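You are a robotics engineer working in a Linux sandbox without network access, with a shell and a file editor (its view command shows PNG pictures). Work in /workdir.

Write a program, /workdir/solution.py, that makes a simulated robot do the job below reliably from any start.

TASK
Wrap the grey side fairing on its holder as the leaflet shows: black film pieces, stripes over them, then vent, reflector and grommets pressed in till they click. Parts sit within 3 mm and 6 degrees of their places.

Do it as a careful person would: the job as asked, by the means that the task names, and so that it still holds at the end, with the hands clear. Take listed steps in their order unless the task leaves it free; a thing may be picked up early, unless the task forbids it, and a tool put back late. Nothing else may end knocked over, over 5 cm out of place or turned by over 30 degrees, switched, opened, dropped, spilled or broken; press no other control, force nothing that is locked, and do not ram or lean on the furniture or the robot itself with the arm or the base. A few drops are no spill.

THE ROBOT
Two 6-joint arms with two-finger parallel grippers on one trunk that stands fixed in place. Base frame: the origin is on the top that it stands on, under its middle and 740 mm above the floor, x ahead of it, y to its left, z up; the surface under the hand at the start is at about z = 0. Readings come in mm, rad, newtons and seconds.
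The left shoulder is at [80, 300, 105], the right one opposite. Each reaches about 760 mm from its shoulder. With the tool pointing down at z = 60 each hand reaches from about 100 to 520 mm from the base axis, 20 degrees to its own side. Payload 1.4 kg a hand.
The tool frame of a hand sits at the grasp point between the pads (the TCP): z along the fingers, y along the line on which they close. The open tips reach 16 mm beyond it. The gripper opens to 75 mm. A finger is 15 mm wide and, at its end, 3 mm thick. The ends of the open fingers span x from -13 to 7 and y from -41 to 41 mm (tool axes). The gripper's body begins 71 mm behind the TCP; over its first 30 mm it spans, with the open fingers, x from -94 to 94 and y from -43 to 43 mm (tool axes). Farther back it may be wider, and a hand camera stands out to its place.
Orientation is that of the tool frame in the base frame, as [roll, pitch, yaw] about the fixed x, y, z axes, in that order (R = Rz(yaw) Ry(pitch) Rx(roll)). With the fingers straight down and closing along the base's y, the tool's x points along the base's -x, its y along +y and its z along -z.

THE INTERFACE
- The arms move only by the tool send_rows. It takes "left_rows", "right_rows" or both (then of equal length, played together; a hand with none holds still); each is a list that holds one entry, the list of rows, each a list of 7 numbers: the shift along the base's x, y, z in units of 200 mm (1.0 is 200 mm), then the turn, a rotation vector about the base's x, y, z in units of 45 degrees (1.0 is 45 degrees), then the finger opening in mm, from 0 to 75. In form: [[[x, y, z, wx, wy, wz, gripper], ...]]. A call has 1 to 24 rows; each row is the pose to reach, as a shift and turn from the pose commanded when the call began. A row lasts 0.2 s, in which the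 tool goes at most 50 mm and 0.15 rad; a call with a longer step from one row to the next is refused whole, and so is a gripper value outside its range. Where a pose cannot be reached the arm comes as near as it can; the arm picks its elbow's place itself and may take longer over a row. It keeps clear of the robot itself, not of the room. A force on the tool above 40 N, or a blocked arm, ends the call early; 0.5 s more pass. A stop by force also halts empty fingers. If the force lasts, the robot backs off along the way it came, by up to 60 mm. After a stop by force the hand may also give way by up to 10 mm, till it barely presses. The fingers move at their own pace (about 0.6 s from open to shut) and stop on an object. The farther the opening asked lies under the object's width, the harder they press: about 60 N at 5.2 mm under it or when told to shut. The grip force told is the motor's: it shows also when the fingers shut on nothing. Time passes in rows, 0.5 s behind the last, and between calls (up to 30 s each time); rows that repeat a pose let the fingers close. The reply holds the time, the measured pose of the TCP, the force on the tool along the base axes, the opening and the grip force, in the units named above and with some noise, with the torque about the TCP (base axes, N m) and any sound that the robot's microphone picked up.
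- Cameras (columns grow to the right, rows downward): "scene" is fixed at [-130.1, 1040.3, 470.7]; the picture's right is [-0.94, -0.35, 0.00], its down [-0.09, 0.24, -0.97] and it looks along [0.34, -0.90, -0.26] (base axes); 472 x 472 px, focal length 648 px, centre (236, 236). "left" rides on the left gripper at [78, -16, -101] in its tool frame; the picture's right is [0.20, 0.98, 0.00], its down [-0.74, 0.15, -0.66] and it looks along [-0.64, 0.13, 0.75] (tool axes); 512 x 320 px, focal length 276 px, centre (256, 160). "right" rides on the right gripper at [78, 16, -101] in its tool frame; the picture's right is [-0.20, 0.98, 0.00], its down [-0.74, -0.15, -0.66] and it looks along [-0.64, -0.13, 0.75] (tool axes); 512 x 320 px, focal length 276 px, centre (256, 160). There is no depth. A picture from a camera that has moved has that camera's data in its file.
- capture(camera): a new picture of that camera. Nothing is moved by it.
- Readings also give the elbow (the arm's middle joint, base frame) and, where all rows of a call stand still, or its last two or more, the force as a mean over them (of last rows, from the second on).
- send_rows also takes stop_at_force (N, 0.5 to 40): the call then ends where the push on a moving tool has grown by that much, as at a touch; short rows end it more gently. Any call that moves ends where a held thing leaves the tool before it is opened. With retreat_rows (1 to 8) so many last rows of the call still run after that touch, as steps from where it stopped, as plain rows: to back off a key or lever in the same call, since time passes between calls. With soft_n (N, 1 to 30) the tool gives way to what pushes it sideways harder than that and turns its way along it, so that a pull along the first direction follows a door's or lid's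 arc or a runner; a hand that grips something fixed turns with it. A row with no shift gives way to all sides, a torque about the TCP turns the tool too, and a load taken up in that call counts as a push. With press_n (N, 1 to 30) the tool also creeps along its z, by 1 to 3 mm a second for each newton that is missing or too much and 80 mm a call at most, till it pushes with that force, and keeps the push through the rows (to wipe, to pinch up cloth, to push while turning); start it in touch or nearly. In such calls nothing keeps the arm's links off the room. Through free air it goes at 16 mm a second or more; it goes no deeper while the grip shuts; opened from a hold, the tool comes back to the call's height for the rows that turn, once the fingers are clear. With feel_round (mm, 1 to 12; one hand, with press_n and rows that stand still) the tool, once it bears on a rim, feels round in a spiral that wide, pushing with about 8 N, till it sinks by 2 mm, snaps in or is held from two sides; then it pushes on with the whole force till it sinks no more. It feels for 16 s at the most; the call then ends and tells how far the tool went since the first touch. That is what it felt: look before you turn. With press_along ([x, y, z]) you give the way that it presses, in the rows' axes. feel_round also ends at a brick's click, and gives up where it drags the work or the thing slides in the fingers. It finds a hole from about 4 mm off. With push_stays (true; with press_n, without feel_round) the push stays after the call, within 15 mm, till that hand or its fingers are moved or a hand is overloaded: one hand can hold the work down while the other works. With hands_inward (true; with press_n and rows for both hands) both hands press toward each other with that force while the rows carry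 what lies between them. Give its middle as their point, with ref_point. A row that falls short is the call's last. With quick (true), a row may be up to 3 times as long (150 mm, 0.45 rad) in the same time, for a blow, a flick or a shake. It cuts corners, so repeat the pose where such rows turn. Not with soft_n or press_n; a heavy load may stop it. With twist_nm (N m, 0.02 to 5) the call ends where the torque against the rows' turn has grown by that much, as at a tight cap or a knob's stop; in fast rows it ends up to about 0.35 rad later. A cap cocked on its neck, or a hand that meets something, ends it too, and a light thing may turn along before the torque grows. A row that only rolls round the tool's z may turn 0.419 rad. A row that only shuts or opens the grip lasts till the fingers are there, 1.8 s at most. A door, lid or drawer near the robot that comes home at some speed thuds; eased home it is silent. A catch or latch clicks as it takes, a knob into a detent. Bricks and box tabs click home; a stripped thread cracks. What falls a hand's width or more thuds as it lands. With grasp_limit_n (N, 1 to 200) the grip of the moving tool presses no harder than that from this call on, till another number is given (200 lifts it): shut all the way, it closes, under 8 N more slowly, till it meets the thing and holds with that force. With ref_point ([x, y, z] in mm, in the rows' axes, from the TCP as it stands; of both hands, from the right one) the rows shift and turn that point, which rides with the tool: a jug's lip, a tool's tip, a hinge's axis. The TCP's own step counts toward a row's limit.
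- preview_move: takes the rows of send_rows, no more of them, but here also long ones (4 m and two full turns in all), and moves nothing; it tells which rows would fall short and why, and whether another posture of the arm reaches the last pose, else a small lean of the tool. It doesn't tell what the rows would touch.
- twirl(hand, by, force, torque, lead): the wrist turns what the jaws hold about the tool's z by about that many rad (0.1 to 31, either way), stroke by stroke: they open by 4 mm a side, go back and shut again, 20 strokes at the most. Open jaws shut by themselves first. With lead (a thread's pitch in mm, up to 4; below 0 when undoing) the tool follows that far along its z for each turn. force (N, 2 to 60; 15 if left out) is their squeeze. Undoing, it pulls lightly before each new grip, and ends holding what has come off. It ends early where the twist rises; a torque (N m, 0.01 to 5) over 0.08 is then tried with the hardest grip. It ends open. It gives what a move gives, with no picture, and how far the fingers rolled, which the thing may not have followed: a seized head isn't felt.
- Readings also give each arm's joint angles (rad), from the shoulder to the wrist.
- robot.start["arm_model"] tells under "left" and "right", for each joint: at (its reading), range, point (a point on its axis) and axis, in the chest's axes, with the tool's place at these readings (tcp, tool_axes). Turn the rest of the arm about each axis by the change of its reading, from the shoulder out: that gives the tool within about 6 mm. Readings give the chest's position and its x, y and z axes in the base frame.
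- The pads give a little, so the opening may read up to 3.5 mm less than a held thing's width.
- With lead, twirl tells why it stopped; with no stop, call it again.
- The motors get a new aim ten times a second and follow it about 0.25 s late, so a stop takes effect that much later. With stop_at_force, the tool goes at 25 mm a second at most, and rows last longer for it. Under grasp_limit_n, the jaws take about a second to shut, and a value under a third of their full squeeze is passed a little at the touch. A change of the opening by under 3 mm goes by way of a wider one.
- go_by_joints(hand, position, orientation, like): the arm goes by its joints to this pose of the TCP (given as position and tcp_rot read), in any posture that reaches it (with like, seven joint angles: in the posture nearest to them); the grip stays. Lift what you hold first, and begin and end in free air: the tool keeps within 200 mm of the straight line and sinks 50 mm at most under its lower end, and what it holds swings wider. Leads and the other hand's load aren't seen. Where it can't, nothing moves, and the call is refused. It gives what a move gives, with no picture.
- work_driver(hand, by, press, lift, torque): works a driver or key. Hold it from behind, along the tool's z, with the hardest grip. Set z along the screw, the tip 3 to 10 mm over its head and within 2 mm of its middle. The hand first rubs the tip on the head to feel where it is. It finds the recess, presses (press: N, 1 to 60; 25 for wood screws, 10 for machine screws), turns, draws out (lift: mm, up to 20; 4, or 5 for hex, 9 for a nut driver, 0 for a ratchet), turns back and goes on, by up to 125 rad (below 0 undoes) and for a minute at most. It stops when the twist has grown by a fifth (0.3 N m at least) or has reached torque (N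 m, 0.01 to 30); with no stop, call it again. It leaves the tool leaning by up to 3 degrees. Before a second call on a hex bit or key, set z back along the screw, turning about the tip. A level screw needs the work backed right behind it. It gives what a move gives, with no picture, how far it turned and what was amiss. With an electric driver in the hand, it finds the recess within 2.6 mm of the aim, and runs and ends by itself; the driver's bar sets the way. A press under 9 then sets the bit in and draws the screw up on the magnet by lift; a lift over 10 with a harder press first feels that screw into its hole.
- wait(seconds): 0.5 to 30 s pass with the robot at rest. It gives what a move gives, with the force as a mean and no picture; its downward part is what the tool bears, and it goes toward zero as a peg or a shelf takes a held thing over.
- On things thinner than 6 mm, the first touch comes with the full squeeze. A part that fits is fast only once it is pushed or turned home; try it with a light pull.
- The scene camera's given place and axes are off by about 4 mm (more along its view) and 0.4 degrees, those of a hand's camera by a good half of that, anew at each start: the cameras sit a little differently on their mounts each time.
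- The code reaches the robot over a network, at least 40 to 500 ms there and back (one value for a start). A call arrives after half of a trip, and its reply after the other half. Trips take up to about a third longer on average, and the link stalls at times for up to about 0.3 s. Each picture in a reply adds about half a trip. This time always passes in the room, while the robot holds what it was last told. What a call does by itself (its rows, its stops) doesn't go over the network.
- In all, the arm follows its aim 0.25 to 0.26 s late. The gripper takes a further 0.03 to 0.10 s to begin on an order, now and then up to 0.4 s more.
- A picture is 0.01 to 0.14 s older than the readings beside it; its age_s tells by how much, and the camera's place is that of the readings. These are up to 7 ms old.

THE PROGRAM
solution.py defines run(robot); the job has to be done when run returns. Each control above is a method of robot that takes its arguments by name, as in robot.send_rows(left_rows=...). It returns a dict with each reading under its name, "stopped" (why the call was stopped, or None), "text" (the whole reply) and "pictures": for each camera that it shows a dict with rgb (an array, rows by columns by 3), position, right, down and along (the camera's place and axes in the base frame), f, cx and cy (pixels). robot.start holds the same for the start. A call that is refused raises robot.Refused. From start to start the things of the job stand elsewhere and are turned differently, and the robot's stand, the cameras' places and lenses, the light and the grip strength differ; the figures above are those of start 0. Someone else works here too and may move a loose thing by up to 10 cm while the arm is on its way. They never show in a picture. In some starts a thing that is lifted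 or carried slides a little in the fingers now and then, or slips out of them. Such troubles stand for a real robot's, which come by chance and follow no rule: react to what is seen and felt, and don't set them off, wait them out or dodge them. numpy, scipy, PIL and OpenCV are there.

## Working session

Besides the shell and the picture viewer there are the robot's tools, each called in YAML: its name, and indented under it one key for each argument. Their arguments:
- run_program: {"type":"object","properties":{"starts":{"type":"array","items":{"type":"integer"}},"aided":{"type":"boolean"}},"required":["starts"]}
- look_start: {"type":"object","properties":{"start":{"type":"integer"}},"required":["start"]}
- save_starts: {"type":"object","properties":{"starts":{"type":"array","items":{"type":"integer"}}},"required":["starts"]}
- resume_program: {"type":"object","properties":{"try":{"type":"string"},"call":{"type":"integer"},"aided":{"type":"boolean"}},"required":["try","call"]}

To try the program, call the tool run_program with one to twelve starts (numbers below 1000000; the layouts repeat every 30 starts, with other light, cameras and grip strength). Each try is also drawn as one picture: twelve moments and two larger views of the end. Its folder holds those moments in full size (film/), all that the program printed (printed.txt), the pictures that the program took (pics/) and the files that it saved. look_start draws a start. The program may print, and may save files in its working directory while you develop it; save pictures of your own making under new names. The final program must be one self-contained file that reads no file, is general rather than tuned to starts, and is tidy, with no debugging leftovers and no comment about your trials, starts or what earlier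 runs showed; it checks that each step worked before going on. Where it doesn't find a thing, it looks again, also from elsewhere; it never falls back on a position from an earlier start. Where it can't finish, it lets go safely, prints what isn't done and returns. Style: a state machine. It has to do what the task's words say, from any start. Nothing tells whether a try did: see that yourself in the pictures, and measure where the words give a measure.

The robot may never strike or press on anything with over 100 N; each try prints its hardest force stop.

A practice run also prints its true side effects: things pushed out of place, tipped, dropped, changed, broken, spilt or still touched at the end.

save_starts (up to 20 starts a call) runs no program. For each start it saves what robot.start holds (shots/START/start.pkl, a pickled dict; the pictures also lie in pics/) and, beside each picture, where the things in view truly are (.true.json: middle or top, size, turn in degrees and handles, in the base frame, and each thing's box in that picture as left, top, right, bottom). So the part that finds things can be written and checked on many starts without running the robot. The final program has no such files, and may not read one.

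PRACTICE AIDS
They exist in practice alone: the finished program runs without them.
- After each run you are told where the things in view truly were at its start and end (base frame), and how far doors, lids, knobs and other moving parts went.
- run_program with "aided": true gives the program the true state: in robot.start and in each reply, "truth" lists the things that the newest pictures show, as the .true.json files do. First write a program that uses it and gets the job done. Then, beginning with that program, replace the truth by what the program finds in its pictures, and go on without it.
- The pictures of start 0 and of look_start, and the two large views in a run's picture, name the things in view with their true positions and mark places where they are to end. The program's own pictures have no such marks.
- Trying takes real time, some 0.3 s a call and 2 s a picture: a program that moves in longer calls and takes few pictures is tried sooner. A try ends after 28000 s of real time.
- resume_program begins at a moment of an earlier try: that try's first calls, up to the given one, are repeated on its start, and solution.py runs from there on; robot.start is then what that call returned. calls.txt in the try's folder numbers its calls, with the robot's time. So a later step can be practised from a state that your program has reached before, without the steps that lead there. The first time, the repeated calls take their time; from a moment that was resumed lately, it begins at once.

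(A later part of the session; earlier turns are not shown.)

```bash
cd /workdir && cat src/i_part.py
```

```text
# ---------------------------------------------------------------------------- pressing parts in

# At the pick and at the hole, the hand first stops this far off and takes a picture.
STAND_OFF = 28
# A round peg feels for its hole so many times, at these places round where it was seen.
PROBES = 20
OFFSETS = np.c_[(*grid(*[np.arange(-5, 5.1, 0.5)] * 2), np.zeros(441))]
# How far the hand can lean over the bench, towards its camera and away from it.
LEANS = deg([-47, 35])
# How often a part may be put down and taken again, and what speaks against each time.
RELAYS, RELAY_COST = 7, 14

# A way to take a part. grasp is the tool's pose in the part's frame, turned about the peg by heading and
# leaning from it by lean. The hand comes to the part rolled sideways; the part rights itself in the pads.
Pick = collections.namedtuple('Pick', 'cost arm grasp roll opening heading lean')
# Where to bring a part that is held so: to the pose goal, which is a seat if the hole is named.
Way = collections.namedtuple('Way', 'cost pick goal hole')


def nose_down(along, height, pitch=deg(11)):
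    """The vent's pose, from its seat, with the narrow end dipped into the slot."""
    nose = -28 * X
    return shift(nose + vec(along, 0, height)) @ turn(Y, -pitch) @ shift(-nose)


class Search:
    """Looks over the bench, patch by patch, and keeps the blobs that may be parts."""

    def __init__(self, cell):
        self.cell, self.blobs = cell, []
        x, y = grid(np.arange(130, 620, 20), np.arange(-700, 440, 20))
        self.spots = np.c_[x, y, np.full(len(x), 21)]
        self.unseen, self.bare = np.ones(len(x), bool), np.zeros(len(x), bool)

    def arms_for(self, point):
        return sorted(self.cell.arms.values(), key=lambda arm: norm(shoulder(arm.hand) - point))

    def look(self, points, distance, toward, level=21):
        """A picture of the points, with everything blanked out that stands above that level; or None."""
        for arm in self.arms_for(points.mean(0)):
            self.cell.park(arm.other)
            view = arm.look_at(points, distance, toward)
            if view is not None:
                view.cover([apply(block @ film.on_liner, film.outline)
                            for hand, block in self.cell.blocks.items() for film in self.cell.films_on(hand)], 7)
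                return self.cell.bench.blank_out(view, level)
        return None

    def expect(self, part, point):
        """Takes the part to be at the point, and the bench round it as not seen."""
        self.unseen |= norm(self.spots - point) < 130
        self.blobs = [blob for blob in self.blobs if norm(blob[0] - point) > 25] + [(point, part, -1)]

    def scan(self, around, slant):
        """Looks at the best patch that is still unseen."""
        bench = self.cell.bench
        possible = (bench.distance(self.spots, VAGUE) > 0) & (apply(inv(self.cell.fairing), self.spots)[:, 0] < 450)
        self.unseen &= possible
        spots = self.spots[self.unseen]
        if not len(spots):
            return
        near = norm(spots[:, None] - spots) < 110
        best = np.argmax(np.sqrt(near.sum(1)) / (norm(spots - around) + 120))
        view = self.look(spots[near[best]], 290, vec((spots[best, 0] - 250) / 800, slant, -1))
        self.unseen &= norm(self.spots - spots[best]) > 35
        if view is None:
            return
        floor = self.spots - 15 * Z
        sight = floor - view.eye
        seen = (view.shows(floor, 12) & ~bench.hides(floor, view.eye, VAGUE)
                & (norm(sight) < 440) & (unit(sight)[:, 2] < -0.6))
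        self.unseen &= ~seen
        _, warm, _ = view.colours(view.project(floor[seen]))
        self.bare[seen] = (warm > 0.3) & (warm < 0.62)
        for blob in spot_parts(view):
            if norm(self.spots[possible] - blob[0]).min() < 25:
                twins = [b for b in self.blobs if norm(b[0] - blob[0]) < 18 and b[1] is blob[1]]
                self.blobs = [b for b in self.blobs if norm(b[0] - blob[0]) >= 18 or b[1] is not blob[1]]
                self.blobs.append(min(twins + [blob], key=lambda b: b[2]))

    def examine(self, part, point):
        """The kind and pose of what lies near the point and is shaped like the part, from three close-ups."""
        level = max(point[2] + 3, 21)
        rim = corners((-1, -1, 0), (1, 1, 0))[::2] * 0.8 * part.radius + (*point[:2], level + 1)
        points = np.vstack([rim, point, point])
        outward = unit((point - shoulder(self.arms_for(point)[0].hand)) * (1, 1, 0))
        views = []
        for slant, aside in ((0.75, -50), (0.1, 0), (0.75, 50)):
            toward = slant * apply(turn(Z, deg(aside)), outward) - Z
            views.append(self.look(points, 160, toward, level) or self.look(points, 250, toward, level))
        views = [view for view in views if view is not None]
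        matches = [(*recognise(views, kind, point), kind) for kind in PARTS if views and kind.round == part.round]
        _, pose, kind = max([(0, None, None), *matches], key=lambda match: match[0])
        return kind, pose

    def find(self, part, around):
        """The pose of a loose part of this kind. The search spreads out from a point."""
        for slant in (0, 0.35, -0.35):
            examined, missed = [], []
            while True:
                thorough = not self.unseen.any()
                likely = [k for k, (point, kind, doubt) in enumerate(self.blobs)
                          if kind.round == part.round and all(norm(point - other) > 15 for other in examined)
                          and (thorough or (doubt < 0.55 and (kind is part or any(norm(point - m) < 125 for m in missed))))]
                if likely:
                    point = self.blobs.pop(min(likely, key=lambda k: self.blobs[k][2] + (self.blobs[k][1] is not part)))[0]
                    examined.append(point)
                    kind, pose = self.examine(part, point)
                    if kind is not None:
                        self.blobs = [b for b in self.blobs if norm(b[0] - place(pose)) > kind.radius]
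                        if kind is part:
                            return pose
                        self.blobs.append((point, kind, 0))
                    elif not thorough and len(missed) < 2:
                        self.unseen |= norm(self.spots - point) < 110
                        around = point
                        missed.append(point)
                elif thorough:
                    break
                else:
                    self.scan(around, slant)
            self.unseen[:] = True
        raise Hopeless(f'no loose {part.name} is to be seen')

    def free_spots(self):
        """Places on the bench where a part can be put down."""
        floor = self.spots * (1, 1, 0)
        taken = ~self.bare | (self.cell.bench.distance(self.spots - 15 * Z, VAGUE + ('bench',)) < 10)
        for point, _, _ in self.blobs:
            taken |= norm(self.spots - point) < 25
        return floor[(norm(floor[:, None] - floor[taken]) > 30).all(1)]

    def find_room(self):
        """Looks round till enough such places are known."""
        while self.unseen.any() and len(self.free_spots()) < 25:
            self.scan(place(self.cell.fairing) - 100 * X, 0)

    def crowded(self, points):
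        """Which of the points are low over a patch of the bench that is not known to be bare."""
        low = points[..., 2] < 48
        low[low] = norm((points[low][:, None] - self.spots[~self.bare])[..., :2]).min(1, initial=99) < 35
        return low


class Planner:
    """Chooses arm, grasp and goal for a part that lies in some pose, and has been put down so many times.

    It keeps away from the shunned tool poses, in which something has gone wrong.
    """

    def __init__(self, cell, part, pose, relays=0, shunned=()):
        self.cell, self.part, self.pose, self.relays, self.shunned = cell, part, pose, relays, shunned
        self.upright = pose[2, 2] > np.cos(deg(14))

    def grasps(self, heading, lean, along=0):
        height = np.where(self.part.round | (abs(np.sin(heading)) < 0.5), self.part.grip_at, 1)
        middle = np.multiply.outer(along, X) + np.multiply.outer(height, Z)
        return shift(middle) @ turn(Z, heading) @ turn(Y, lean + np.pi) @ shift(2.8 * Z)

    def cost_of(self, arm, tools, opening, way_off):
        """What speaks against these tool poses, and against the way to them; inf if they are not possible."""
        downward = np.arccos(np.clip(-tools[:, 2, 2], -1, 1))
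        costs = np.where(downward < deg(48.5), (downward / deg(30)) ** 2 + np.maximum(tools[:, 2, 0], 0), np.inf)
        for poses in (tools, way_off):
            fine = np.isfinite(costs)
            costs[fine] += arm.strain(poses[fine], opening, ('clutter',), brushing=9)
        fine = np.isfinite(costs)
        costs[fine] += 3 * self.cell.search.crowded(apply(tools[fine], HAND_ENDS)).any(-1)
        for tool in self.shunned:
            costs += 5 * (norm(place(tools) - place(tool)) < 60) * (norm(rotvec(tools @ inv(tool))) < deg(35))
        return costs

    def hidden(self, arm, tools):
        """How much of the part the camera cannot see as the hand stands off from these tool poses."""
        points = apply(self.pose, corners(self.part.low * (1, 1, 0), self.part.high))
        eyes = place(tools @ shift(-STAND_OFF * Z) @ arm.mount)
        return self.cell.bench.hides(points, eyes[..., None, :], VAGUE + ('bench', 'board', 'holder')).mean(-1)

    def picks(self, arm):
        """The best way to take the part with each different hold on it."""
        part, upright = self.part, self.upright
        heading, lean, along, roll, slack = grid(
            deg(range(0, 360, 10 if part.round else 90)), deg(range(-40, 41, 10) if upright else range(-180, 180, 5)),
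            [0, -16, 16] if upright and not part.round else [0], deg([0, -6, 6, -12, 12] if upright else [0]), (15, 8))
        along = along * (abs(np.sin(heading)) < 0.5)
        grasps = self.grasps(heading, lean, along)
        tools = self.pose @ grasps @ turn(X, roll)
        openings = np.minimum(part.width(grasps) + slack, WIDE).round()
        costs = (12 * (self.pose @ grasps)[:, 2, 1] ** 2 + abs(along) / 5 + abs(roll) / deg(3) + 2 * (slack < 15)
                 + 5 * self.hidden(arm, tools))
        for opening in np.unique(openings):
            same = openings == opening
            costs[same] += self.cost_of(arm, tools[same], opening, tools[same] @ shift(-STAND_OFF * Z))
        order = np.argsort(costs)
        best = order[np.unique(np.c_[lean, along, heading * (not part.round)][order], axis=0, return_index=True)[1]]
        return [Pick(costs[k], arm, grasps[k], roll[k], openings[k], heading[k], lean[k])
                for k in best if np.isfinite(costs[k])]

    def ways_in(self, pick):
        """The best way to bring the part, held so, to each of its free holes."""
        part, fairing = self.part, self.cell.fairing
        if abs(pick.lean) > deg(41) or not (part.round or abs(np.sin(pick.heading)) < 0.5):
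            return
        spins = turn(Z, deg(np.arange(0, 360 if part.round else 1, 15)))
        for hole, at in part.places.items():
            if hole not in self.cell.done:
                goals = fairing @ shift(at) @ spins
                tools = goals @ shift(2 * Z) @ pick.grasp
                entries = tools if part.round else goals @ nose_down(25, 0) @ pick.grasp
                inward = unit((place(fairing) - place(tools)) * (1, 1, 0))
                costs = (self.cost_of(pick.arm, tools, part.width(pick.grasp) + 8, shift((STAND_OFF + 5) * Z) @ tools)
                         + pick.arm.strain(entries, part.width(pick.grasp), ('clutter',), brushing=6)
                         + 0.4 * (tools[:, :3, 0] * inward).sum(1) + max(-pick.lean / deg(10) - 1, 0))
                yield Way(pick.cost + costs.min(), pick, goals[costs.argmin()], hole)

    def righted(self, lean):
        """The most upright of its rests that the part can be put down to from such a hold, and its tilt then."""
        least = abs(lean - np.clip(lean, *LEANS))
        rest = int(np.argmax(least < self.part.rests[:, 1]))
        return rest, np.sign(lean) * max(least, self.part.rests[rest, 0])

    def resting(self, places, tilt, heading):
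        """The part's poses on these places of the bench, tilted as by a hand that holds it with that heading."""
        attitude = turn(Y, -tilt) @ turn(Z, -heading)
        return places @ shift(-apply(attitude, self.part.points)[:, 2].min() * Z) @ attitude

    def onward(self, places, tilt, heading):
        """What speaks against taking the part anew from each of these places, where it rests so."""
        poses, costs = self.resting(places, tilt, heading), []
        for arm, flip, slant in itertools.product(self.cell.arms.values(), (1, -1), deg([-42, -20, 0, 33])):
            way_round, lean = (heading if tilt else 0) + np.pi * (flip < 0), flip * tilt + slant
            grasp = self.grasps(way_round, lean)
            ways = self.ways_in(Pick(0, arm, grasp, 0, 0, way_round, lean))
            tools, opening = poses @ grasp, min(self.part.width(grasp) + 15, WIDE)
            costs.append(min([RELAY_COST * (1 + self.righted(lean)[0]), *(way.cost for way in ways)])
                         + self.cost_of(arm, tools, opening, tools @ shift(-STAND_OFF * Z)))
        return np.min(costs, 0)

    def ways_down(self, picks):
        """The best way to put the part down from each hold: more upright if that can be, else better turned."""
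        part, spots = self.part, self.cell.search.free_spots()
        if not len(spots):
            return
        chosen = [np.argsort(norm(spots - wanted))[:40:5] for wanted in (place(self.pose), vec(240, 0, 0))]
        places = (shift(spots[np.unique(chosen)])[:, None] @ turn(Z, deg(np.arange(0, 360, 30)))).reshape(-1, 4, 4)
        onward = functools.lru_cache(None)(functools.partial(self.onward, places))
        present = np.argmin(abs(part.rests[:, 0] - np.arccos(np.clip(self.pose[2, 2], -1, 1))))
        for pick in picks:
            rest, tilt = self.righted(pick.lean)
            settled = np.sign(tilt) * part.rests[rest, 0]
            goals = self.resting(places, tilt, pick.heading)
            tools = goals @ pick.grasp
            costs = (self.cost_of(pick.arm, tools, pick.opening, shift(STAND_OFF * Z) @ tools)
                     + onward(settled, 0 if part.round else pick.heading) + 15 * abs(tilt - settled)
                     + 4 * self.relays * (rest >= present) + norm(place(goals) - place(self.pose)) / 300)
            yield Way(pick.cost + RELAY_COST + costs.min(), pick, goals[costs.argmin()], None)

    def best(self):
        """The best way. A part that lies on its side, or that must change hands, is put down first."""
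        picks = [pick for arm in self.cell.arms.values() for pick in self.picks(arm)]
        ways = [way for pick in picks for way in self.ways_in(pick)]
        if picks and all(way.cost > min(pick.cost for pick in picks) + RELAY_COST for way in ways):
            ways += self.ways_down(picks)
        ways = [way for way in ways if np.isfinite(way.cost)]
        if not ways:
            raise Trouble(f'neither arm can take the {self.part.name} where it lies')
        return min(ways, key=lambda way: way.cost)


class PartWork:
    """The states that take one part from the bench to its hole. Each returns the next state."""

    def __init__(self, cell, part):
        self.cell, self.part, self.name = cell, part, part.name
        self.pose = self.pick = self.arm = self.grasp = self.goal = self.hole = self.seat = self.last_seen = None
        self.relays, self.touches, self.made_out, self.shunned = 0, 0, False, []

    def recovery(self, state):
        """The state to go on with after trouble in that state."""
        if self.arm is not None:
            self.shunned.append(self.arm.tool)
        return self.put_back if self.holds() else self.look_again

    def give_up(self, state):
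        if self.holds():
            self.put_back()
            self.set_down()

    def begin(self):
        if self.relays > RELAYS:
            raise Hopeless(f'the {self.name} cannot be brought to its hole')
        search = self.cell.search
        search.find_room()
        self.pose = search.find(self.part, place(self.cell.fairing) if self.last_seen is None else self.last_seen)
        self.pose[2, 3] -= min(apply(self.pose, self.part.points)[:, 2].min() + 2, 0)
        self.last_seen = apply(self.pose, self.part.middle)
        return self.approach

    def look_again(self):
        if self.last_seen is not None:
            self.cell.search.expect(self.part, self.last_seen)
        return self.begin

    @property
    def planner(self):
        return Planner(self.cell, self.part, self.pose, self.relays, self.shunned)

    def plan(self):
        _, self.pick, self.goal, self.hole = self.planner.best()
        self.arm, self.grasp, self.seat = self.pick.arm, self.pick.grasp, inv(self.cell.fairing) @ self.goal

    # Taking the part.

    @property
    def taking(self):
        """The tool's pose as it takes the part."""
        return self.pose @ self.pick.grasp @ turn(X, self.pick.roll)

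    def close_in(self, distance, within, pace):
        """Goes to that distance from the part, and corrects by what the camera shows from there."""
        arm, off = self.arm, shift(-distance * Z)
        for _ in range(3):
            arm.glide(self.taking @ off, pace=pace, rest=3)
            view = self.cell.bench.blank_out(arm.snap(), apply(self.pose, self.part.middle)[2] + 3)
            if view.shows(apply(self.pose, self.part.points)).mean() < 0.3:
                break
            pose, _ = locate_part(view, self.part, self.pose, vec(3, 3, 1.7) * (1 + distance / 100))
            if pose is None:
                raise Trouble(f'the {self.name} is no longer where it was')
            self.pose = pose
            if (abs(place(inv(self.taking @ off) @ arm.tool)) < within).all():
                break

    def approach(self):
        """Brings the open fingers over the part, and makes sure where it is."""
        self.plan()
        arm = self.arm
        self.cell.park(arm.other)
        above = shift(np.outer((18, 9, 0), Z)) @ self.taking @ shift(-STAND_OFF * Z)
        arm.travel(above[np.argmax(joint_room(arm.solve(above)) > 0.015)], self.pick.opening)
        self.close_in(STAND_OFF, (5, 4, 6), 12)
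        return self.take

    def in_hand(self, view):
        """Sees how the part sits in the fingers; tells whether it was made out."""
        spread = vec(2, 2, 2) if self.part.round else vec(6, 6, 2.5)
        pose, fitted = locate_part(view, self.part, view.tool @ inv(self.grasp), spread)
        if fitted or (pose is not None and not self.part.round):
            self.grasp = inv(pose) @ view.tool
        return fitted

    def holds(self):
        return self.arm is not None and self.arm.grip == SHUT and self.arm.opening > 8

    def insist_on_hold(self):
        if not self.holds():
            raise Trouble(f'the {self.name} is not in the fingers')

    def take(self):
        arm = self.arm
        arm.glide(self.taking @ shift(-16 * Z), pace=6)
        self.close_in(0, (2, 1.2, 1.6), 5)
        self.grasp = self.pick.grasp @ shift(place(inv(self.taking) @ arm.tool) * (1, 0, 1))
        arm.set_grip(SHUT, grasp_limit_n=30)
        ups = shift(np.outer((10, 5, 0), Z)) @ self.taking @ shift(-np.outer((0, STAND_OFF, STAND_OFF), Z))
        arm.glide(*ups[joint_room(arm.solve(ups)) > 0][:2], pace=8, rest=3)
        self.insist_on_hold()
        self.made_out, self.touches = self.in_hand(arm.snap()), 0
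        return self.set_down if self.hole is None else self.bring

    def carry(self):
        """Brings the part to a pose over the goal."""
        arm = self.arm
        overs = shift(np.outer((STAND_OFF + 5, 24, 16), Z)) @ self.goal @ self.grasp
        with arm.carrying(apply(inv(self.grasp), corners(self.part.low, self.part.high))):
            arm.travel(overs[np.argmax(joint_room(arm.solve(overs)) > 0.015)], pace=25, rest=3)
        self.insist_on_hold()

    def let_go(self, opening):
        arm = self.arm
        arm.push(0 * Z)
        arm.set_grip(opening, grasp_limit_n=200)
        arm.glide(arm.tool @ shift(-14 * Z), shift(14 * Z) @ arm.tool @ shift(-14 * Z), pace=8)

    def put_back(self):
        """Chooses where to put down a part that does not go in, so as to take it afresh."""
        ways = self.planner.ways_down([self.pick._replace(grasp=self.grasp)])
        self.goal, self.hole = next((way.goal for way in ways if np.isfinite(way.cost)), self.pose), None
        return self.set_down

    def set_down(self):
        self.carry()
        self.last_seen, self.relays = apply(self.goal, self.part.middle), self.relays + 1
        self.arm.glide(shift(-4 * Z) @ self.goal @ self.grasp, pace=4, rest=2, in_air=False)
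        self.let_go(self.pick.opening)
        return self.look_again

    # Putting it in.

    def sight(self):
        """Sees where the seat is and how the part sits in the fingers; tells whether the part was made out."""
        cell, view = self.cell, self.arm.snap()
        fairing = self.goal @ inv(self.seat)
        fit = Fit([view.without([apply(view.tool @ inv(self.grasp), self.part.points)], 5)],
                  lambda v, pose: fairing_edges(v, pose, cell.done), fairing,
                  (2, 2, 1.2, 0.003, 0.003, 0.006), (7, 5, 3, 2))
        if fit.found >= 20 and fit.share > 0.5:
            fairing = fit.pose
        self.goal = fairing @ self.seat
        return self.in_hand(view.without([apply(fairing, points) for points in dark_things(cell.done)], 2))

    def bring(self):
        """Brings the part over its hole."""
        self.carry()
        self.last_seen = apply(self.goal, self.part.middle)
        if not self.sight() and not self.made_out and self.relays < 2:
            raise Trouble(f'the {self.name} sits askew in the fingers')
        return self.touch

    def held_pose(self):
        """Where the part is, from its seat."""
        return inv(self.goal) @ self.arm.tool @ inv(self.grasp)

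    @property
    def run_up(self):
        """From where the hand comes before it goes down, so that the play in its joints is always the same."""
        return 5 * unit(np.cross(Z, place(self.goal) - shoulder(self.arm.hand)))

    def move_part(self, poses):
        """Lifts the part clear and moves it through these poses, counted from its seat, a row for each."""
        rising = shift(max(self.part.depth + 3 - place(self.held_pose())[2], 0) * Z) @ self.arm.tool
        tools = self.goal @ poses @ self.grasp
        self.arm.play(self.arm.solve(np.array([rising, rising, *[shift(self.run_up) @ tools[0]] * 2, *tools])),
                      in_air=False)
        self.insist_on_hold()
        return place(self.held_pose())

    def touch(self):
        """Sets the peg down beside its hole. That tells how far from the camera the part is."""
        arm, part = self.arm, self.part
        if self.touches == 2:
            raise Trouble(f'the {self.name} does not find its hole')
        beside = self.grasp[:3, :2] @ (0 if part.round else 8, (-1) ** self.touches * 5.5) * (1, 1, 0)
        self.touches, arm.heard = self.touches + 1, ''
        over = self.goal @ shift(beside + (part.depth + 6) * Z) @ self.grasp
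        arm.glide(shift(max(place(over)[2] - place(arm.tool)[2], 0) * Z) @ arm.tool, shift(self.run_up) @ over, over,
                  pace=6, rest=2)
        arm.glide(shift(-13 * Z) @ over, pace=3, rest=2, in_air=False)
        self.insist_on_hold()
        self.sight()
        pose = self.held_pose()
        ray = unit(place(pose) - apply(inv(self.goal), place(arm.camera(arm.q))))
        doubt = 9 * ray * ray[2] + 0.7 * Z
        height = np.clip(apply(pose, part.points)[:, 2].min(), -7, 7)
        self.grasp = inv(self.goal @ shift(-height * doubt / doubt[2]) @ pose) @ arm.tool
        return self.probe if part.round else self.slide

    def probe(self):
        """Feels for the hole with a round peg, each time where it is now most likely to be."""
        part = self.part
        heights = np.r_[part.depth + 3, part.depth + 3, np.arange(part.depth + 3, -1, -3), -1, -1]
        stops, wanted, drift = place(self.held_pose())[None], np.zeros(3), np.zeros(3)
        for _ in range(PROBES):
            stop = self.move_part(shift(wanted - drift + np.outer(heights, Z)))
            if stop[2] < np.median(stops[:, 2]) - 1.8 or self.clicked():
                return self.push_home
            stops, drift = np.vstack([stops, stop]), drift + 0.4 * (stop - wanted) * (1, 1, 0)
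            near = np.exp(-0.5 * norm(OFFSETS[:, None] - stops * (1, 1, 0)) ** 2)
            likely = (1 + (norm(OFFSETS) / (2 + 2 * self.touches)) ** 2) ** -4
            wanted = OFFSETS[np.argmax(likely * (1 - 0.85 * near).prod(1))]
        return self.touch

    def slide(self):
        """Dips the vent's narrow end in where the slot is wide, slides it along, and lowers the other end."""
        way = [nose_down(0, 12, 0), nose_down(25, 12), nose_down(25, 12), nose_down(25, -2), nose_down(25, -2),
               nose_down(-9, -2), nose_down(-9, -2), nose_down(-8, -4, 0), nose_down(0, -4, 0), nose_down(0, -4, 0)]
        poses = np.concatenate([between(a, b, np.arange(1, rows + 1) / rows)
                                for a, b, rows in zip(way, way[1:], (4, 2, 4, 1, 8, 1, 5, 2, 2))])
        for aside in (0, 2, -2):
            if self.move_part(shift(aside * Y) @ poses)[2] < 2.5 or self.clicked():
                return self.push_home
        return self.touch

    def clicked(self):
        return self.arm.heard.rfind('snap') > self.arm.heard.rfind('pop')

    def push_home(self):
        """Pushes the part in as far as the fingers let it, and lets go."""
        if not self.clicked():
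            self.arm.push(-0.5 * self.part.bears * Z)
        self.let_go(self.part.width(self.grasp) + 8)
        return self.check if self.clicked() else self.press

    def press(self):
        """Presses on the part with the shut fingertips, harder and harder, until it clicks."""
        arm, part = self.arm, self.part
        spots = part.high * Z + np.outer([0] if part.round else [0, -16, 16], X)
        tools = arm.fingertips_on(apply(self.goal, spots), Z)
        if tools is None:
            raise Trouble(f'the {self.name} cannot be pressed')
        arm.travel(shift(22 * Z) @ tools[0], SHUT)
        for most, tool in itertools.product((0.6, 1), tools):
            arm.glide(shift(7 * Z) @ tool, pace=6, rest=2)
            arm.settle(shift(7 * Z) @ tool, 1, 2)
            arm.glide(shift(-2 * Z) @ tool, pace=3, rest=1, in_air=False)
            for force in np.linspace(0.4, 1, 3) * most * part.bears:
                if not self.clicked():
                    arm.push(-force * Z)
            arm.push(0 * Z)
            arm.glide(shift(9 * Z) @ tool, pace=6)
            if self.clicked():
                break
        arm.glide(shift(16 * Z) @ arm.tool, pace=10)
        return self.check

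    def check(self):
        """With the hand clear of it, the part has to have clicked in and not come out again."""
        if not self.clicked():
            raise Trouble(f'the {self.name} does not click')
        cell, part = self.cell, self.part
        cell.bench.solids[self.hole] = Solid.box(part.low, part.high).at(cell.fairing @ self.seat)
        cell.done[self.hole] = self.seat
```

```bash
cd /workdir && cat src/e_robot.py
```

```text
# --------------------------------------------------------------------------------- the robot

SHUT, AJAR, WIDE = 0, 8, 75
# Solids that only stand for things that may be there.
VAGUE = ('unknown', 'clutter')
DEAD_BAND = deg(0.2)
STIFFNESS = vec(80, 80, 80, 10, 10, 10)
# How far an arm's errors may go: joint zeros, joint sag per N m, and shift and tilt of base and camera.
ERROR_SPREAD = np.r_[deg([1.5, 2, 3, 3, 3, 4]), deg([0.001, 0.3, 0.4, 1, 1.5, 1]),
                     6, 6, 4, deg([0.6, 0.8, 0.001]), 0.01, 0.01, 0.01, deg([0.25] * 3)]


class Trouble(Exception):
    """A step did not work."""


class Hopeless(Trouble):
    """A step did not work, and trying it again is of no use."""


def camera_pose(picture):
    return frame(vec(*picture['position']), vec(*picture['right']), vec(*picture['along']))


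def hovering(tool, normal):
    """From where the fingertips come down on a surface, and where they go afterwards."""
    return shift(9 * normal) @ tool @ shift(-15 * Z)


def first_that(costs, works, limit=600):
    """Index of the cheapest candidate for which works(indices) is true, or None."""
    order = np.argsort(costs)[:limit]
    order = order[np.isfinite(costs[order])]
    for begin in range(0, len(order), 24):
        batch = order[begin:begin + 24]
        good = works(batch)
        if good.any():
            return batch[good.argmax()]
    return None


def shortest_way(stops, free):
    """Some of the stops, from the first to the second, such that free(a, b) holds for each leg; or None."""
    costs = norm(stops[:, None] - stops) ** 2
    checked = functools.lru_cache(None)(lambda a, b: free(stops[a], stops[b]))
    for _ in range(150):
        following = dijkstra(costs, indices=1, return_predecessors=True)[1]
        if following[0] < 0:
            break
        chain = [0]
        while chain[-1] != 1:
            chain.append(following[chain[-1]])
        blocked = [(a, b) for a, b in zip(chain, chain[1:]) if not checked(a, b)]
        for a, b in blocked:
            costs[a, b] = costs[b, a] = np.inf
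        if not blocked:
            way = [0]
            while way[-1] != 1:
                way.append(next(b for b in chain[::-1] if checked(way[-1], b)))
            return stops[way]
    return None


def gap(centres, radii, others, other_radii):
    """The least distance between two sets of balls, with some allowance."""
    squares = ((centres ** 2).sum(-1)[..., None] + (others ** 2).sum(-1)[..., None, :]
               - 2 * centres @ np.swapaxes(others, -1, -2))
    return (np.sqrt(np.maximum(squares, 0)) - radii[:, None] - other_radii).min((-1, -2)) - 5


class Arm:
    """One arm. Joint angles q are always the motors' readings; tool poses are the true ones."""

    def __init__(self, robot, hand, bench):
        self.robot, self.hand, self.bench = robot, hand, bench
        self.errors = np.zeros(len(ERROR_SPREAD))
        self.other = None
        self.load, self.claim, self.heard = np.zeros((0, 4)), [], ''
        self.take_in(robot.start)
        self.aim, self.grip = self.tcp, self.opening
        picture = robot.start['pictures'][hand]
        self.told_mount = self.mount = TIP_TO_TCP @ inv(self.tcp) @ camera_pose(picture)
        self.focal, self.wood = picture['f'], WOOD * np.median(picture['rgb'])
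        self.random = np.random.default_rng(0)

    def take_in(self, reply):
        self.reply = reply
        self.tcp = shift(reply[self.hand + '_position'])
        self.tcp[:3, :3] = Rotation.from_euler('xyz', reply[self.hand + '_tcp_rot']).as_matrix()
        self.q = joints_for(self.hand, self.tcp @ inv(TIP_TO_TCP))
        self.opening = reply[self.hand + '_opening']
        self.force = vec(*reply[self.hand + '_ft_force'])

    # Where the arm truly is.

    def _bend(self, q, errors):
        return errors[..., :6] + errors[..., 6:12] * gravity_torques(self.hand, q)

    def _base(self, errors):
        foot = shift(shoulder(self.hand) * (1, 1, 0))
        return foot @ nudge(errors[..., 12:18]) @ inv(foot)

    def links(self, q, errors=None):
        errors = self.errors if errors is None else errors
        base = self._base(errors)
        return [base @ link for link in link_poses(self.hand, q + self._bend(q, errors))]

    def camera(self, q, errors=None):
        errors = self.errors if errors is None else errors
        return self.links(q, errors)[-1] @ nudge(errors[..., 18:]) @ self.mount

    @property
    def tool(self):
        return self.links(self.q)[-1]

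    def solve(self, tool):
        q = bent = joints_for(self.hand, inv(self._base(self.errors)) @ tool)
        for _ in range(3):
            q = bent - self._bend(q, self.errors)
        return q

    # What is in the way.

    def balls(self, q, opening, shape=gripper_balls):
        """Centres and radii of balls that cover the arm, the gripper and what it holds."""
        links = self.links(q)
        hand = np.vstack([shape(self.hand, opening), self.load])
        centres = [apply(links[int(link)], centre)[..., None, :]
                   for link, centre in zip(ARM_BALLS[:, 0], ARM_BALLS[:, 1:4])]
        return np.concatenate(centres + [apply(links[-1], hand[:, :3])], -2), np.r_[ARM_BALLS[:, 4], hand[:, 3]]

    def room(self, q, opening=None, touching=(), alone=False):
        """How far the arm stays from everything but the named things, for each row of q."""
        opening = self.grip if opening is None else opening
        centres, radii = self.balls(q, opening)
        room = (self.bench.distance(centres, touching) - radii)[:, 1:].min(-1)
        centres, radii = self.balls(q, opening, gripper_bulk)
        hand = centres[:, WRIST_BALL:], radii[WRIST_BALL:]
        room = np.minimum(room, gap(*hand, centres[:, :3], radii[:3]))
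        room = np.minimum(room, gap(*hand, shoulder(self.hand) + FOOT_BALLS[:, :3], FOOT_BALLS[:, 3]))
        if not alone:
            others, sizes = self.other.balls(np.vstack([self.other.q, *self.other.claim]), self.other.opening,
                                             gripper_bulk)
            room = np.minimum(room, gap(centres, radii, others.reshape(-1, 3), np.tile(sizes, len(others))))
        return np.where(joint_room(q) > 0.012, room, -np.inf)

    def choose(self, tools, costs, margin, opening=None, touching=()):
        """The cheapest of these tool poses that is in reach and free, or None."""
        q = self.solve(tools)
        slack = joint_room(q)
        costs = np.where(slack > 0.04, costs + np.maximum(0.2 - slack, 0) * 5, np.inf)
        best = first_that(costs, lambda i: self.room(q[i], opening, touching) > margin)
        return None if best is None else tools[best]

    def strain(self, tools, opening, touching=(), brushing=1.5):
        """What speaks against each tool pose when the other arm is away; inf if it is not possible."""
        q = self.solve(tools)
        slack, room = joint_room(q), np.full(len(q), -np.inf)
        fine = slack > 0.02
        if fine.any():
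            room[fine] = self.room(q[fine], opening, touching, alone=True)
        tight = 12 * np.maximum(0.15 - slack, 0) + np.maximum(4 - room, 0) / 3 + 4 * np.maximum(1 - room, 0)
        return np.where(room > -brushing, tight, np.inf)

    def route(self, goal, opening):
        """Joint angles along a free way to the goal."""
        def leg(a, b):
            return a + spaced(a, b, 0.06)[:, None] * (b - a)

        def free(a, b):
            q = leg(a, b)
            from_ends = np.minimum(norm(q - self.q), norm(q - goal))
            return (self.room(q, opening) > np.minimum(least + 3.3 * margin * from_ends, margin)).all()

        ends = self.room(np.array([self.q, goal]), opening)
        least = min(ends[np.isfinite(ends)], default=0) - 1
        for margin in (12, 9, 5):
            if free(self.q, goal):
                return leg(self.q, goal)
            stops = self.q + self.random.uniform(-0.3, 1.3, (900, 1)).clip(0, 1) * (goal - self.q)
            stops += self.random.normal(0, 1, stops.shape) * self.random.uniform(0.04, 0.55, (len(stops), 1))
            way = shortest_way(np.vstack([self.q, goal, stops[self.room(stops, opening) > margin + 2]]), free)
            if way is not None:
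                return np.vstack([leg(a, b) for a, b in zip(way, way[1:])])
        raise Trouble(f'the {self.hand} arm finds no free way')

    # Moving.

    def send(self, tcps, grip, gradually=False, **options):
        """Plays TCP poses as the motors count them; tells whether all of them were played."""
        rows = []
        for a, b in zip([self.aim, *tcps], tcps):
            length = max(norm(place(b) - place(a)) / 48, norm(rotvec(b @ inv(a))) / 0.145)
            rows.extend(between(a, b, spaced([0], [length], 1)))
        grips = np.linspace(self.grip if gradually else grip, grip, len(rows) + 1)[1:].clip(SHUT, WIDE)
        for begin in range(0, len(rows), 24):
            part = np.array(rows[begin:begin + 24])
            steps = np.c_[(place(part) - place(self.aim)) / 200, rotvec(part @ inv(self.aim)) / deg(45),
                          grips[begin:begin + 24]]
            reply = self.robot.send_rows(**{self.hand + '_rows': [steps.tolist()]}, **options)
            self.take_in(reply)
            self.other.take_in(reply)
            self.aim, self.grip = part[-1], steps[-1, 6]
            self.heard += str(reply.get('heard', ''))
            if reply['stopped'] or 'out of reach' in reply['text']:
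                self.aim = self.tcp
                return False
        return True

    def play(self, path, grip=None, in_air=True, **options):
        """Goes through these joint angles, a row for each, leading each joint by its dead band."""
        if joint_room(path).min() < -0.1:
            raise Trouble(f'a pose is out of reach of the {self.hand} arm')
        lead, previous = self._lead()
        rows = []
        for q in np.clip(path, JOINT_LOW, JOINT_HIGH):
            lead, previous = np.clip(lead + 3 * (q - previous), -DEAD_BAND, DEAD_BAND), q
            rows.append(q + lead)
        tcps = link_poses(self.hand, np.array(rows))[-1] @ TIP_TO_TCP
        done = self.send(tcps, self.grip if grip is None else grip, **options)
        if done and in_air:
            reached = link_poses(self.hand, self.q + lead)[-1] @ TIP_TO_TCP
            self.aim = between(self.aim, reached, 0.5 if norm(place(reached) - place(self.aim)) < 6 else 1.0)
        return done

    def _lead(self):
        """How far the command leads the joints now, and where it means them to be."""
        command = joints_for(self.hand, self.aim @ inv(TIP_TO_TCP))
        lead = np.clip(command - self.q, -DEAD_BAND, DEAD_BAND)
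        return lead, command - lead

    def follow(self, path, pace=40, rest=0, **options):
        """Goes through these joint angles at pace mm a row, and rests for some rows."""
        path = np.vstack([self._lead()[1], path])
        tcps = link_poses(self.hand, path)[-1] @ TIP_TO_TCP
        steps = np.maximum(norm(np.diff(place(tcps), axis=0)) / pace,
                           norm(rotvec(tcps[1:] @ inv(tcps[:-1]))) / min(0.12, pace / 200))
        clock = np.r_[0, np.cumsum(steps + 1e-6)]
        ticks = np.r_[spaced([0], clock[-1:], 1), np.ones(rest)] * clock[-1]
        return self.play(np.stack([np.interp(ticks, clock, angles) for angles in path.T], 1), **options)

    def glide(self, *tools, **options):
        """Goes in straight lines through the tool poses."""
        return self.follow(self.solve(line_through([self.tool, *tools])), **options)

    def travel(self, tool, grip=None, **options):
        """Goes to the tool pose by a free way."""
        widest = max(self.opening, self.grip if grip is None else grip)
        if not self.follow(self.route(self.solve(tool), widest), grip=grip, **options):
            raise Trouble(f'the {self.hand} arm was stopped on its way')

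    def settle(self, tool, within, tries=4):
        """Corrects the tool's place until it is that near to the pose."""
        for _ in range(tries):
            if norm(place(self.tool) - place(tool)) < within:
                break
            self.glide(tool, pace=5, rest=2)

    def set_grip(self, grip, **options):
        """Opens or shuts the fingers; a stop halts them, so they are then told again."""
        for _ in range(3):
            if self.send([self.aim] * 2, grip, **options):
                break

    @contextlib.contextmanager
    def carrying(self, points, radius=0):
        """Counts balls round these points of the tool's frame as a part of the arm."""
        self.load = np.c_[points, np.full(len(points), radius)]
        try:
            yield
        finally:
            self.load = np.zeros((0, 4))

    # Looking.

    def view_of(self, picture):
        rgb = picture['rgb'].astype(np.float32)
        wood = wood_colour(rgb)
        self.wood = self.wood if wood is None else wood
        q = joints_for(self.hand, camera_pose(picture) @ inv(self.told_mount))
        view = View(rgb, self.wood, self.focal, self.camera(q))
        view.q, view.tool, view.opening = q, self.links(q)[-1], self.opening
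        view.cover([apply(view.tool, p) for p in finger_pieces(self.opening) + [corners(*GRIPPER_BODY)]], 5)
        other = self.other
        view.cover([apply(other.tool, p) for p in finger_pieces(other.opening)], 5)
        centres, radii = other.balls(other.q, other.opening)
        ball = unit(corners(-np.ones(3), np.ones(3)))
        ball = 1.1 * np.vstack([ball, np.eye(3), -np.eye(3)])
        view.cover([c + r * ball for c, r in zip(centres, radii) if r > 10], 2)
        return view

    def snap(self):
        return self.view_of(self.robot.capture(camera=self.hand)['pictures'][self.hand])

    def hides(self, points, eyes):
        """Which points this arm hides from each of the eyes."""
        centres, radii = self.balls(self.q, self.opening)
        sight = (eyes[:, None] - points)[:, :, None]
        off = centres - points[:, None]
        along = np.clip((off * sight).sum(-1) / (sight ** 2).sum(-1), 0, 1)
        return (norm(off - along[..., None] * sight) < radii + 4).any(-1)

    def viewpoint(self, points, distance, toward, grip, wrist=(0, 0), stiffness=0.3):
        """A free tool pose from which the camera, looking about toward, sees the points best."""
        target = points.mean(0)
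        away, around = (a[7:] for a in grid(deg([0, 10, 20, 32, 45]), deg(np.arange(0, 360, 45))))
        axes = frame(np.zeros(3), vec(0.3, 0.9, 0.1), toward) @ turn(Z, around) @ turn(X, away)
        eyes = target - distance * axes[:, :3, 2]
        hidden = self.bench.hides(points, eyes[:, None], VAGUE) | self.other.hides(points, eyes)
        which, roll, scale, row = grid(np.flatnonzero(hidden.mean(1) < 0.5), deg(np.arange(0, 360, 15)),
                                       (1, 0.87, 0.75, 1.2), (65, 110))
        ray = frame(np.zeros(3), X, np.c_[0 * row, row - HEIGHT / 2, 0 * row + self.focal])
        eyes = target + scale[:, None] * (eyes[which] - target)
        cameras = shift(eyes) @ axes[which] @ turn(Z, roll) @ inv(ray)
        blank = View(np.zeros((1, 1, 3)), WOOD, self.focal, self.mount)
        blank.cover(finger_pieces(grip) + [corners(*GRIPPER_BODY)], 10)
        tools = cameras @ inv(self.mount)
        missed = (hidden[which] | ~blank.shows(apply(inv(tools), points), 20)).mean(1)
        q = joints_for(self.hand, tools)
        costs = (8 * missed + away[which] / deg(20) + 6 * abs(scale - 1)
                 + stiffness * (2 * abs(q[:, 4] - wrist[0]) + abs(q[:, 5] - wrist[1])))
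        return self.choose(tools, np.where(missed < 0.5, costs, np.inf), 12, grip)

    def look_at(self, points, distance, toward, grip=WIDE, **options):
        """Goes to such a viewpoint and takes a picture; None if there is none."""
        tool = self.viewpoint(points, distance, toward, grip, **options)
        if tool is None:
            return None
        self.travel(tool, grip, rest=2)
        return self.snap()

    # Pressing.

    def fingertips_on(self, points, normal):
        """Free tool poses that set the shut fingertips on these points of a surface, or None."""
        lean, around, roll = grid(deg([0, 15, 30, 45, 58, 68]), *[deg(np.arange(0, 360, 15))] * 2)
        attitude = frame(np.zeros(3), X, -normal) @ turn(Z, around) @ turn(Y, -lean) @ turn(Z, roll)
        tip, shaft = (apply(attitude, corners((x0, -y, z), (x1, y, z))) for z, x0, x1, _, y in FINGER[:2])
        bearing = np.exp(-tip @ normal / 0.5)
        attitude = shift(-np.einsum('nk,nkc->nc', bearing, tip) / bearing.sum(1)[:, None]) @ attitude
        outer = points[np.unique(np.r_[points[:, :2].argmin(0), points[:, :2].argmax(0)])]
        touching = shift(outer + 3 * normal)[:, None] @ attitude
        q = self.solve(np.concatenate([touching, hovering(touching, normal)]))
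        slack = joint_room(q).min(0)
        costs = lean / deg(15) + 5 * np.maximum(0.3 - slack, 0) + 0.15 * norm(q[0] - self.q)
        tip_first = (shaft @ normal).min(1) > (tip @ normal).min(1) + 5

        def works(chosen):
            room = self.room(q[:, chosen].reshape(-1, 6), SHUT, ('fairing', 'clutter'))
            return room.reshape(len(q), -1).min(0) > 5

        best = first_that(np.where((slack > 0.11) & tip_first, costs, np.inf), works, len(costs))
        return None if best is None else shift(points) @ attitude[best]

    def push(self, force, rows=3):
        """Pushes with this force on what the tool touches; with no force, just stops pushing."""
        return self.play(np.tile(self.q + self.give(self.q, force), (rows, 1)), in_air=False)

    def give(self, q, force):
        """How far the command must lie beyond the joint angles for the fingertips to exert the force."""
        links = self.links(q)
        levers = [np.cross(link[..., :3, :3] @ axis, place(links[-1]) - place(link))
                  for link, axis in zip(links, JOINT_AXES)]
        return np.stack(levers, -1).swapaxes(-1, -2) @ force / 1000 / STIFFNESS

    def pecks(self, tools, normal, force):
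        """For each tool pose on a surface, the joint angles of rows that press there and lift off again."""
        above, touching = (self.solve(shift(height * normal) @ tools) for height in (7, 1.5))
        pressing = [touching + self.give(touching, -share * force * normal) for share in (0.3, 1, 1)]
        return np.stack([above, touching, *pressing, touching, above], 1)

    def lag(self):
        """How far the fingertips are held back from where the command would bring them."""
        return place(self.links(self._lead()[1])[-1]) - place(self.tool)


class Bench:
    """What stands on the bench, as far as it is known."""

    def __init__(self):
        self.solids = {'bench': Solid([(0, 0, 1, 0)]), 'pole': Solid.box((-200, -60, 0), (55, 60, 900)),
                       'unknown': Solid([(0, 0, 1, 125)]), 'clutter': Solid([(0, 0, 1, 24)]),
                       'back': Solid([(-0.92, 0, 0.39, -480)])}

    def distance(self, points, but=()):
        return np.min([solid.distance(points) for name, solid in self.solids.items() if name not in but], 0)

    def hides(self, points, eye, but=()):
        return np.any([solid.hides(points, eye) for name, solid in self.solids.items() if name not in but], 0)

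    def blank_out(self, view, level):
        """Covers in the view what stands above the level, and the arms' feet."""
        pixels = np.dstack(np.meshgrid(np.arange(2, WIDTH, 4), np.arange(2, HEIGHT, 4)))
        hidden = self.hides(view.on_level(pixels, level), view.eye, VAGUE)
        view.covered |= cv2.dilate(np.kron(hidden, np.ones((4, 4))).astype(np.uint8), np.ones((5, 5)))
        view.cover([shoulder(hand) + corners((-45, -105, -105), (45, 105, -100)) for hand in SIDE], 3)
        return view

    def set_fairing(self, pose):
        """Enters the fairing and the fixtures round its holder."""
        for name, solid in (('fairing', FAIRING), ('holder', Solid.box((-148, -94, 0), (148, 94, 20))),
                            ('board', Solid.box((-156, 129, 0), (134, 185, 16))),
                            ('back', Solid([(0, -0.87, 0.5, -213)])),
                            ('rack', Solid.box((458, -75, 0), (600, 210, 20))),
                            ('panels', Solid([*Solid.box((472, -5, 0), (531, 155, 125)).planes, (0, -0.57, 0.82, 43)])),
                            ('sign', Solid.box((560, -62, 0), (580, 196, 80))),
                            ('rolls', Solid.box((250, 300, 0), (700, 500, 450)))):
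            self.solids[name] = solid.at(pose)

    def set_block(self, hand, pose):
        self.solids[hand + ' block'] = Solid.box((-84, -105, 0), (84, 105, 71)).at(pose)


class Calibration:
    """Finds the errors of both arms, and where the fairing is, from all fits to the fairing."""

    def __init__(self, arms):
        self.arms, self.sightings, self.fairing = arms, {arm: [] for arm in arms}, None

    def add(self, arm, view, fit):
        noise = np.diag(np.r_[[0.6] * 3, [deg(0.2)] * 3] ** 2)
        trust = np.linalg.cholesky(np.linalg.inv(np.linalg.inv(fit.info + 1e-4 * np.eye(6)) + noise)).T
        self.sightings[arm].append((view.q, inv(fit.pose) @ view.camera, trust))
        if self.fairing is None:
            self.fairing = frame(place(fit.pose) * (1, 1, 0), fit.pose[:3, 0], Z)
        for _ in range(3):
            self.improve()

    def improve(self):
        size = len(ERROR_SPREAD)
        spread = np.r_[ERROR_SPREAD, ERROR_SPREAD, 100, 100, 0.5]
        state = np.r_[self.arms[0].errors, self.arms[1].errors, 0, 0, 0] / spread
        normal, pull = np.eye(len(state)), -state
        for k, arm in enumerate(self.arms):
            if not self.sightings[arm]:
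                continue
            q, seen, trust = map(np.array, zip(*self.sightings[arm]))
            own = np.r_[k * size + np.arange(size), -3, -2, -1]
            trials = (state[own] + 1e-4 * np.eye(size + 4, size + 3, -1))[:, None] * spread[own]
            fairing = self.fairing @ self._slide(trials[..., size:])
            misses = step_of(seen @ inv(arm.camera(q, trials[..., :size])) @ fairing)
            misses = np.einsum('nij,tnj->tni', trust, misses)
            misses = (misses / np.sqrt(1 + norm(misses[0]) / 8)[:, None]).reshape(len(trials), -1)
            slopes = (misses[1:] - misses[0]) / 1e-4
            normal[np.ix_(own, own)] += slopes @ slopes.T
            pull[own] -= slopes @ misses[0]
        state = (state + np.linalg.solve(normal, pull)) * spread
        self.arms[0].errors, self.arms[1].errors = state[:size], state[size:-3]
        self.fairing = self.fairing @ self._slide(state[-3:])

    @staticmethod
    def _slide(step):
        return shift(step * (1, 1, 0)) @ turn(Z, step[..., 2])
```

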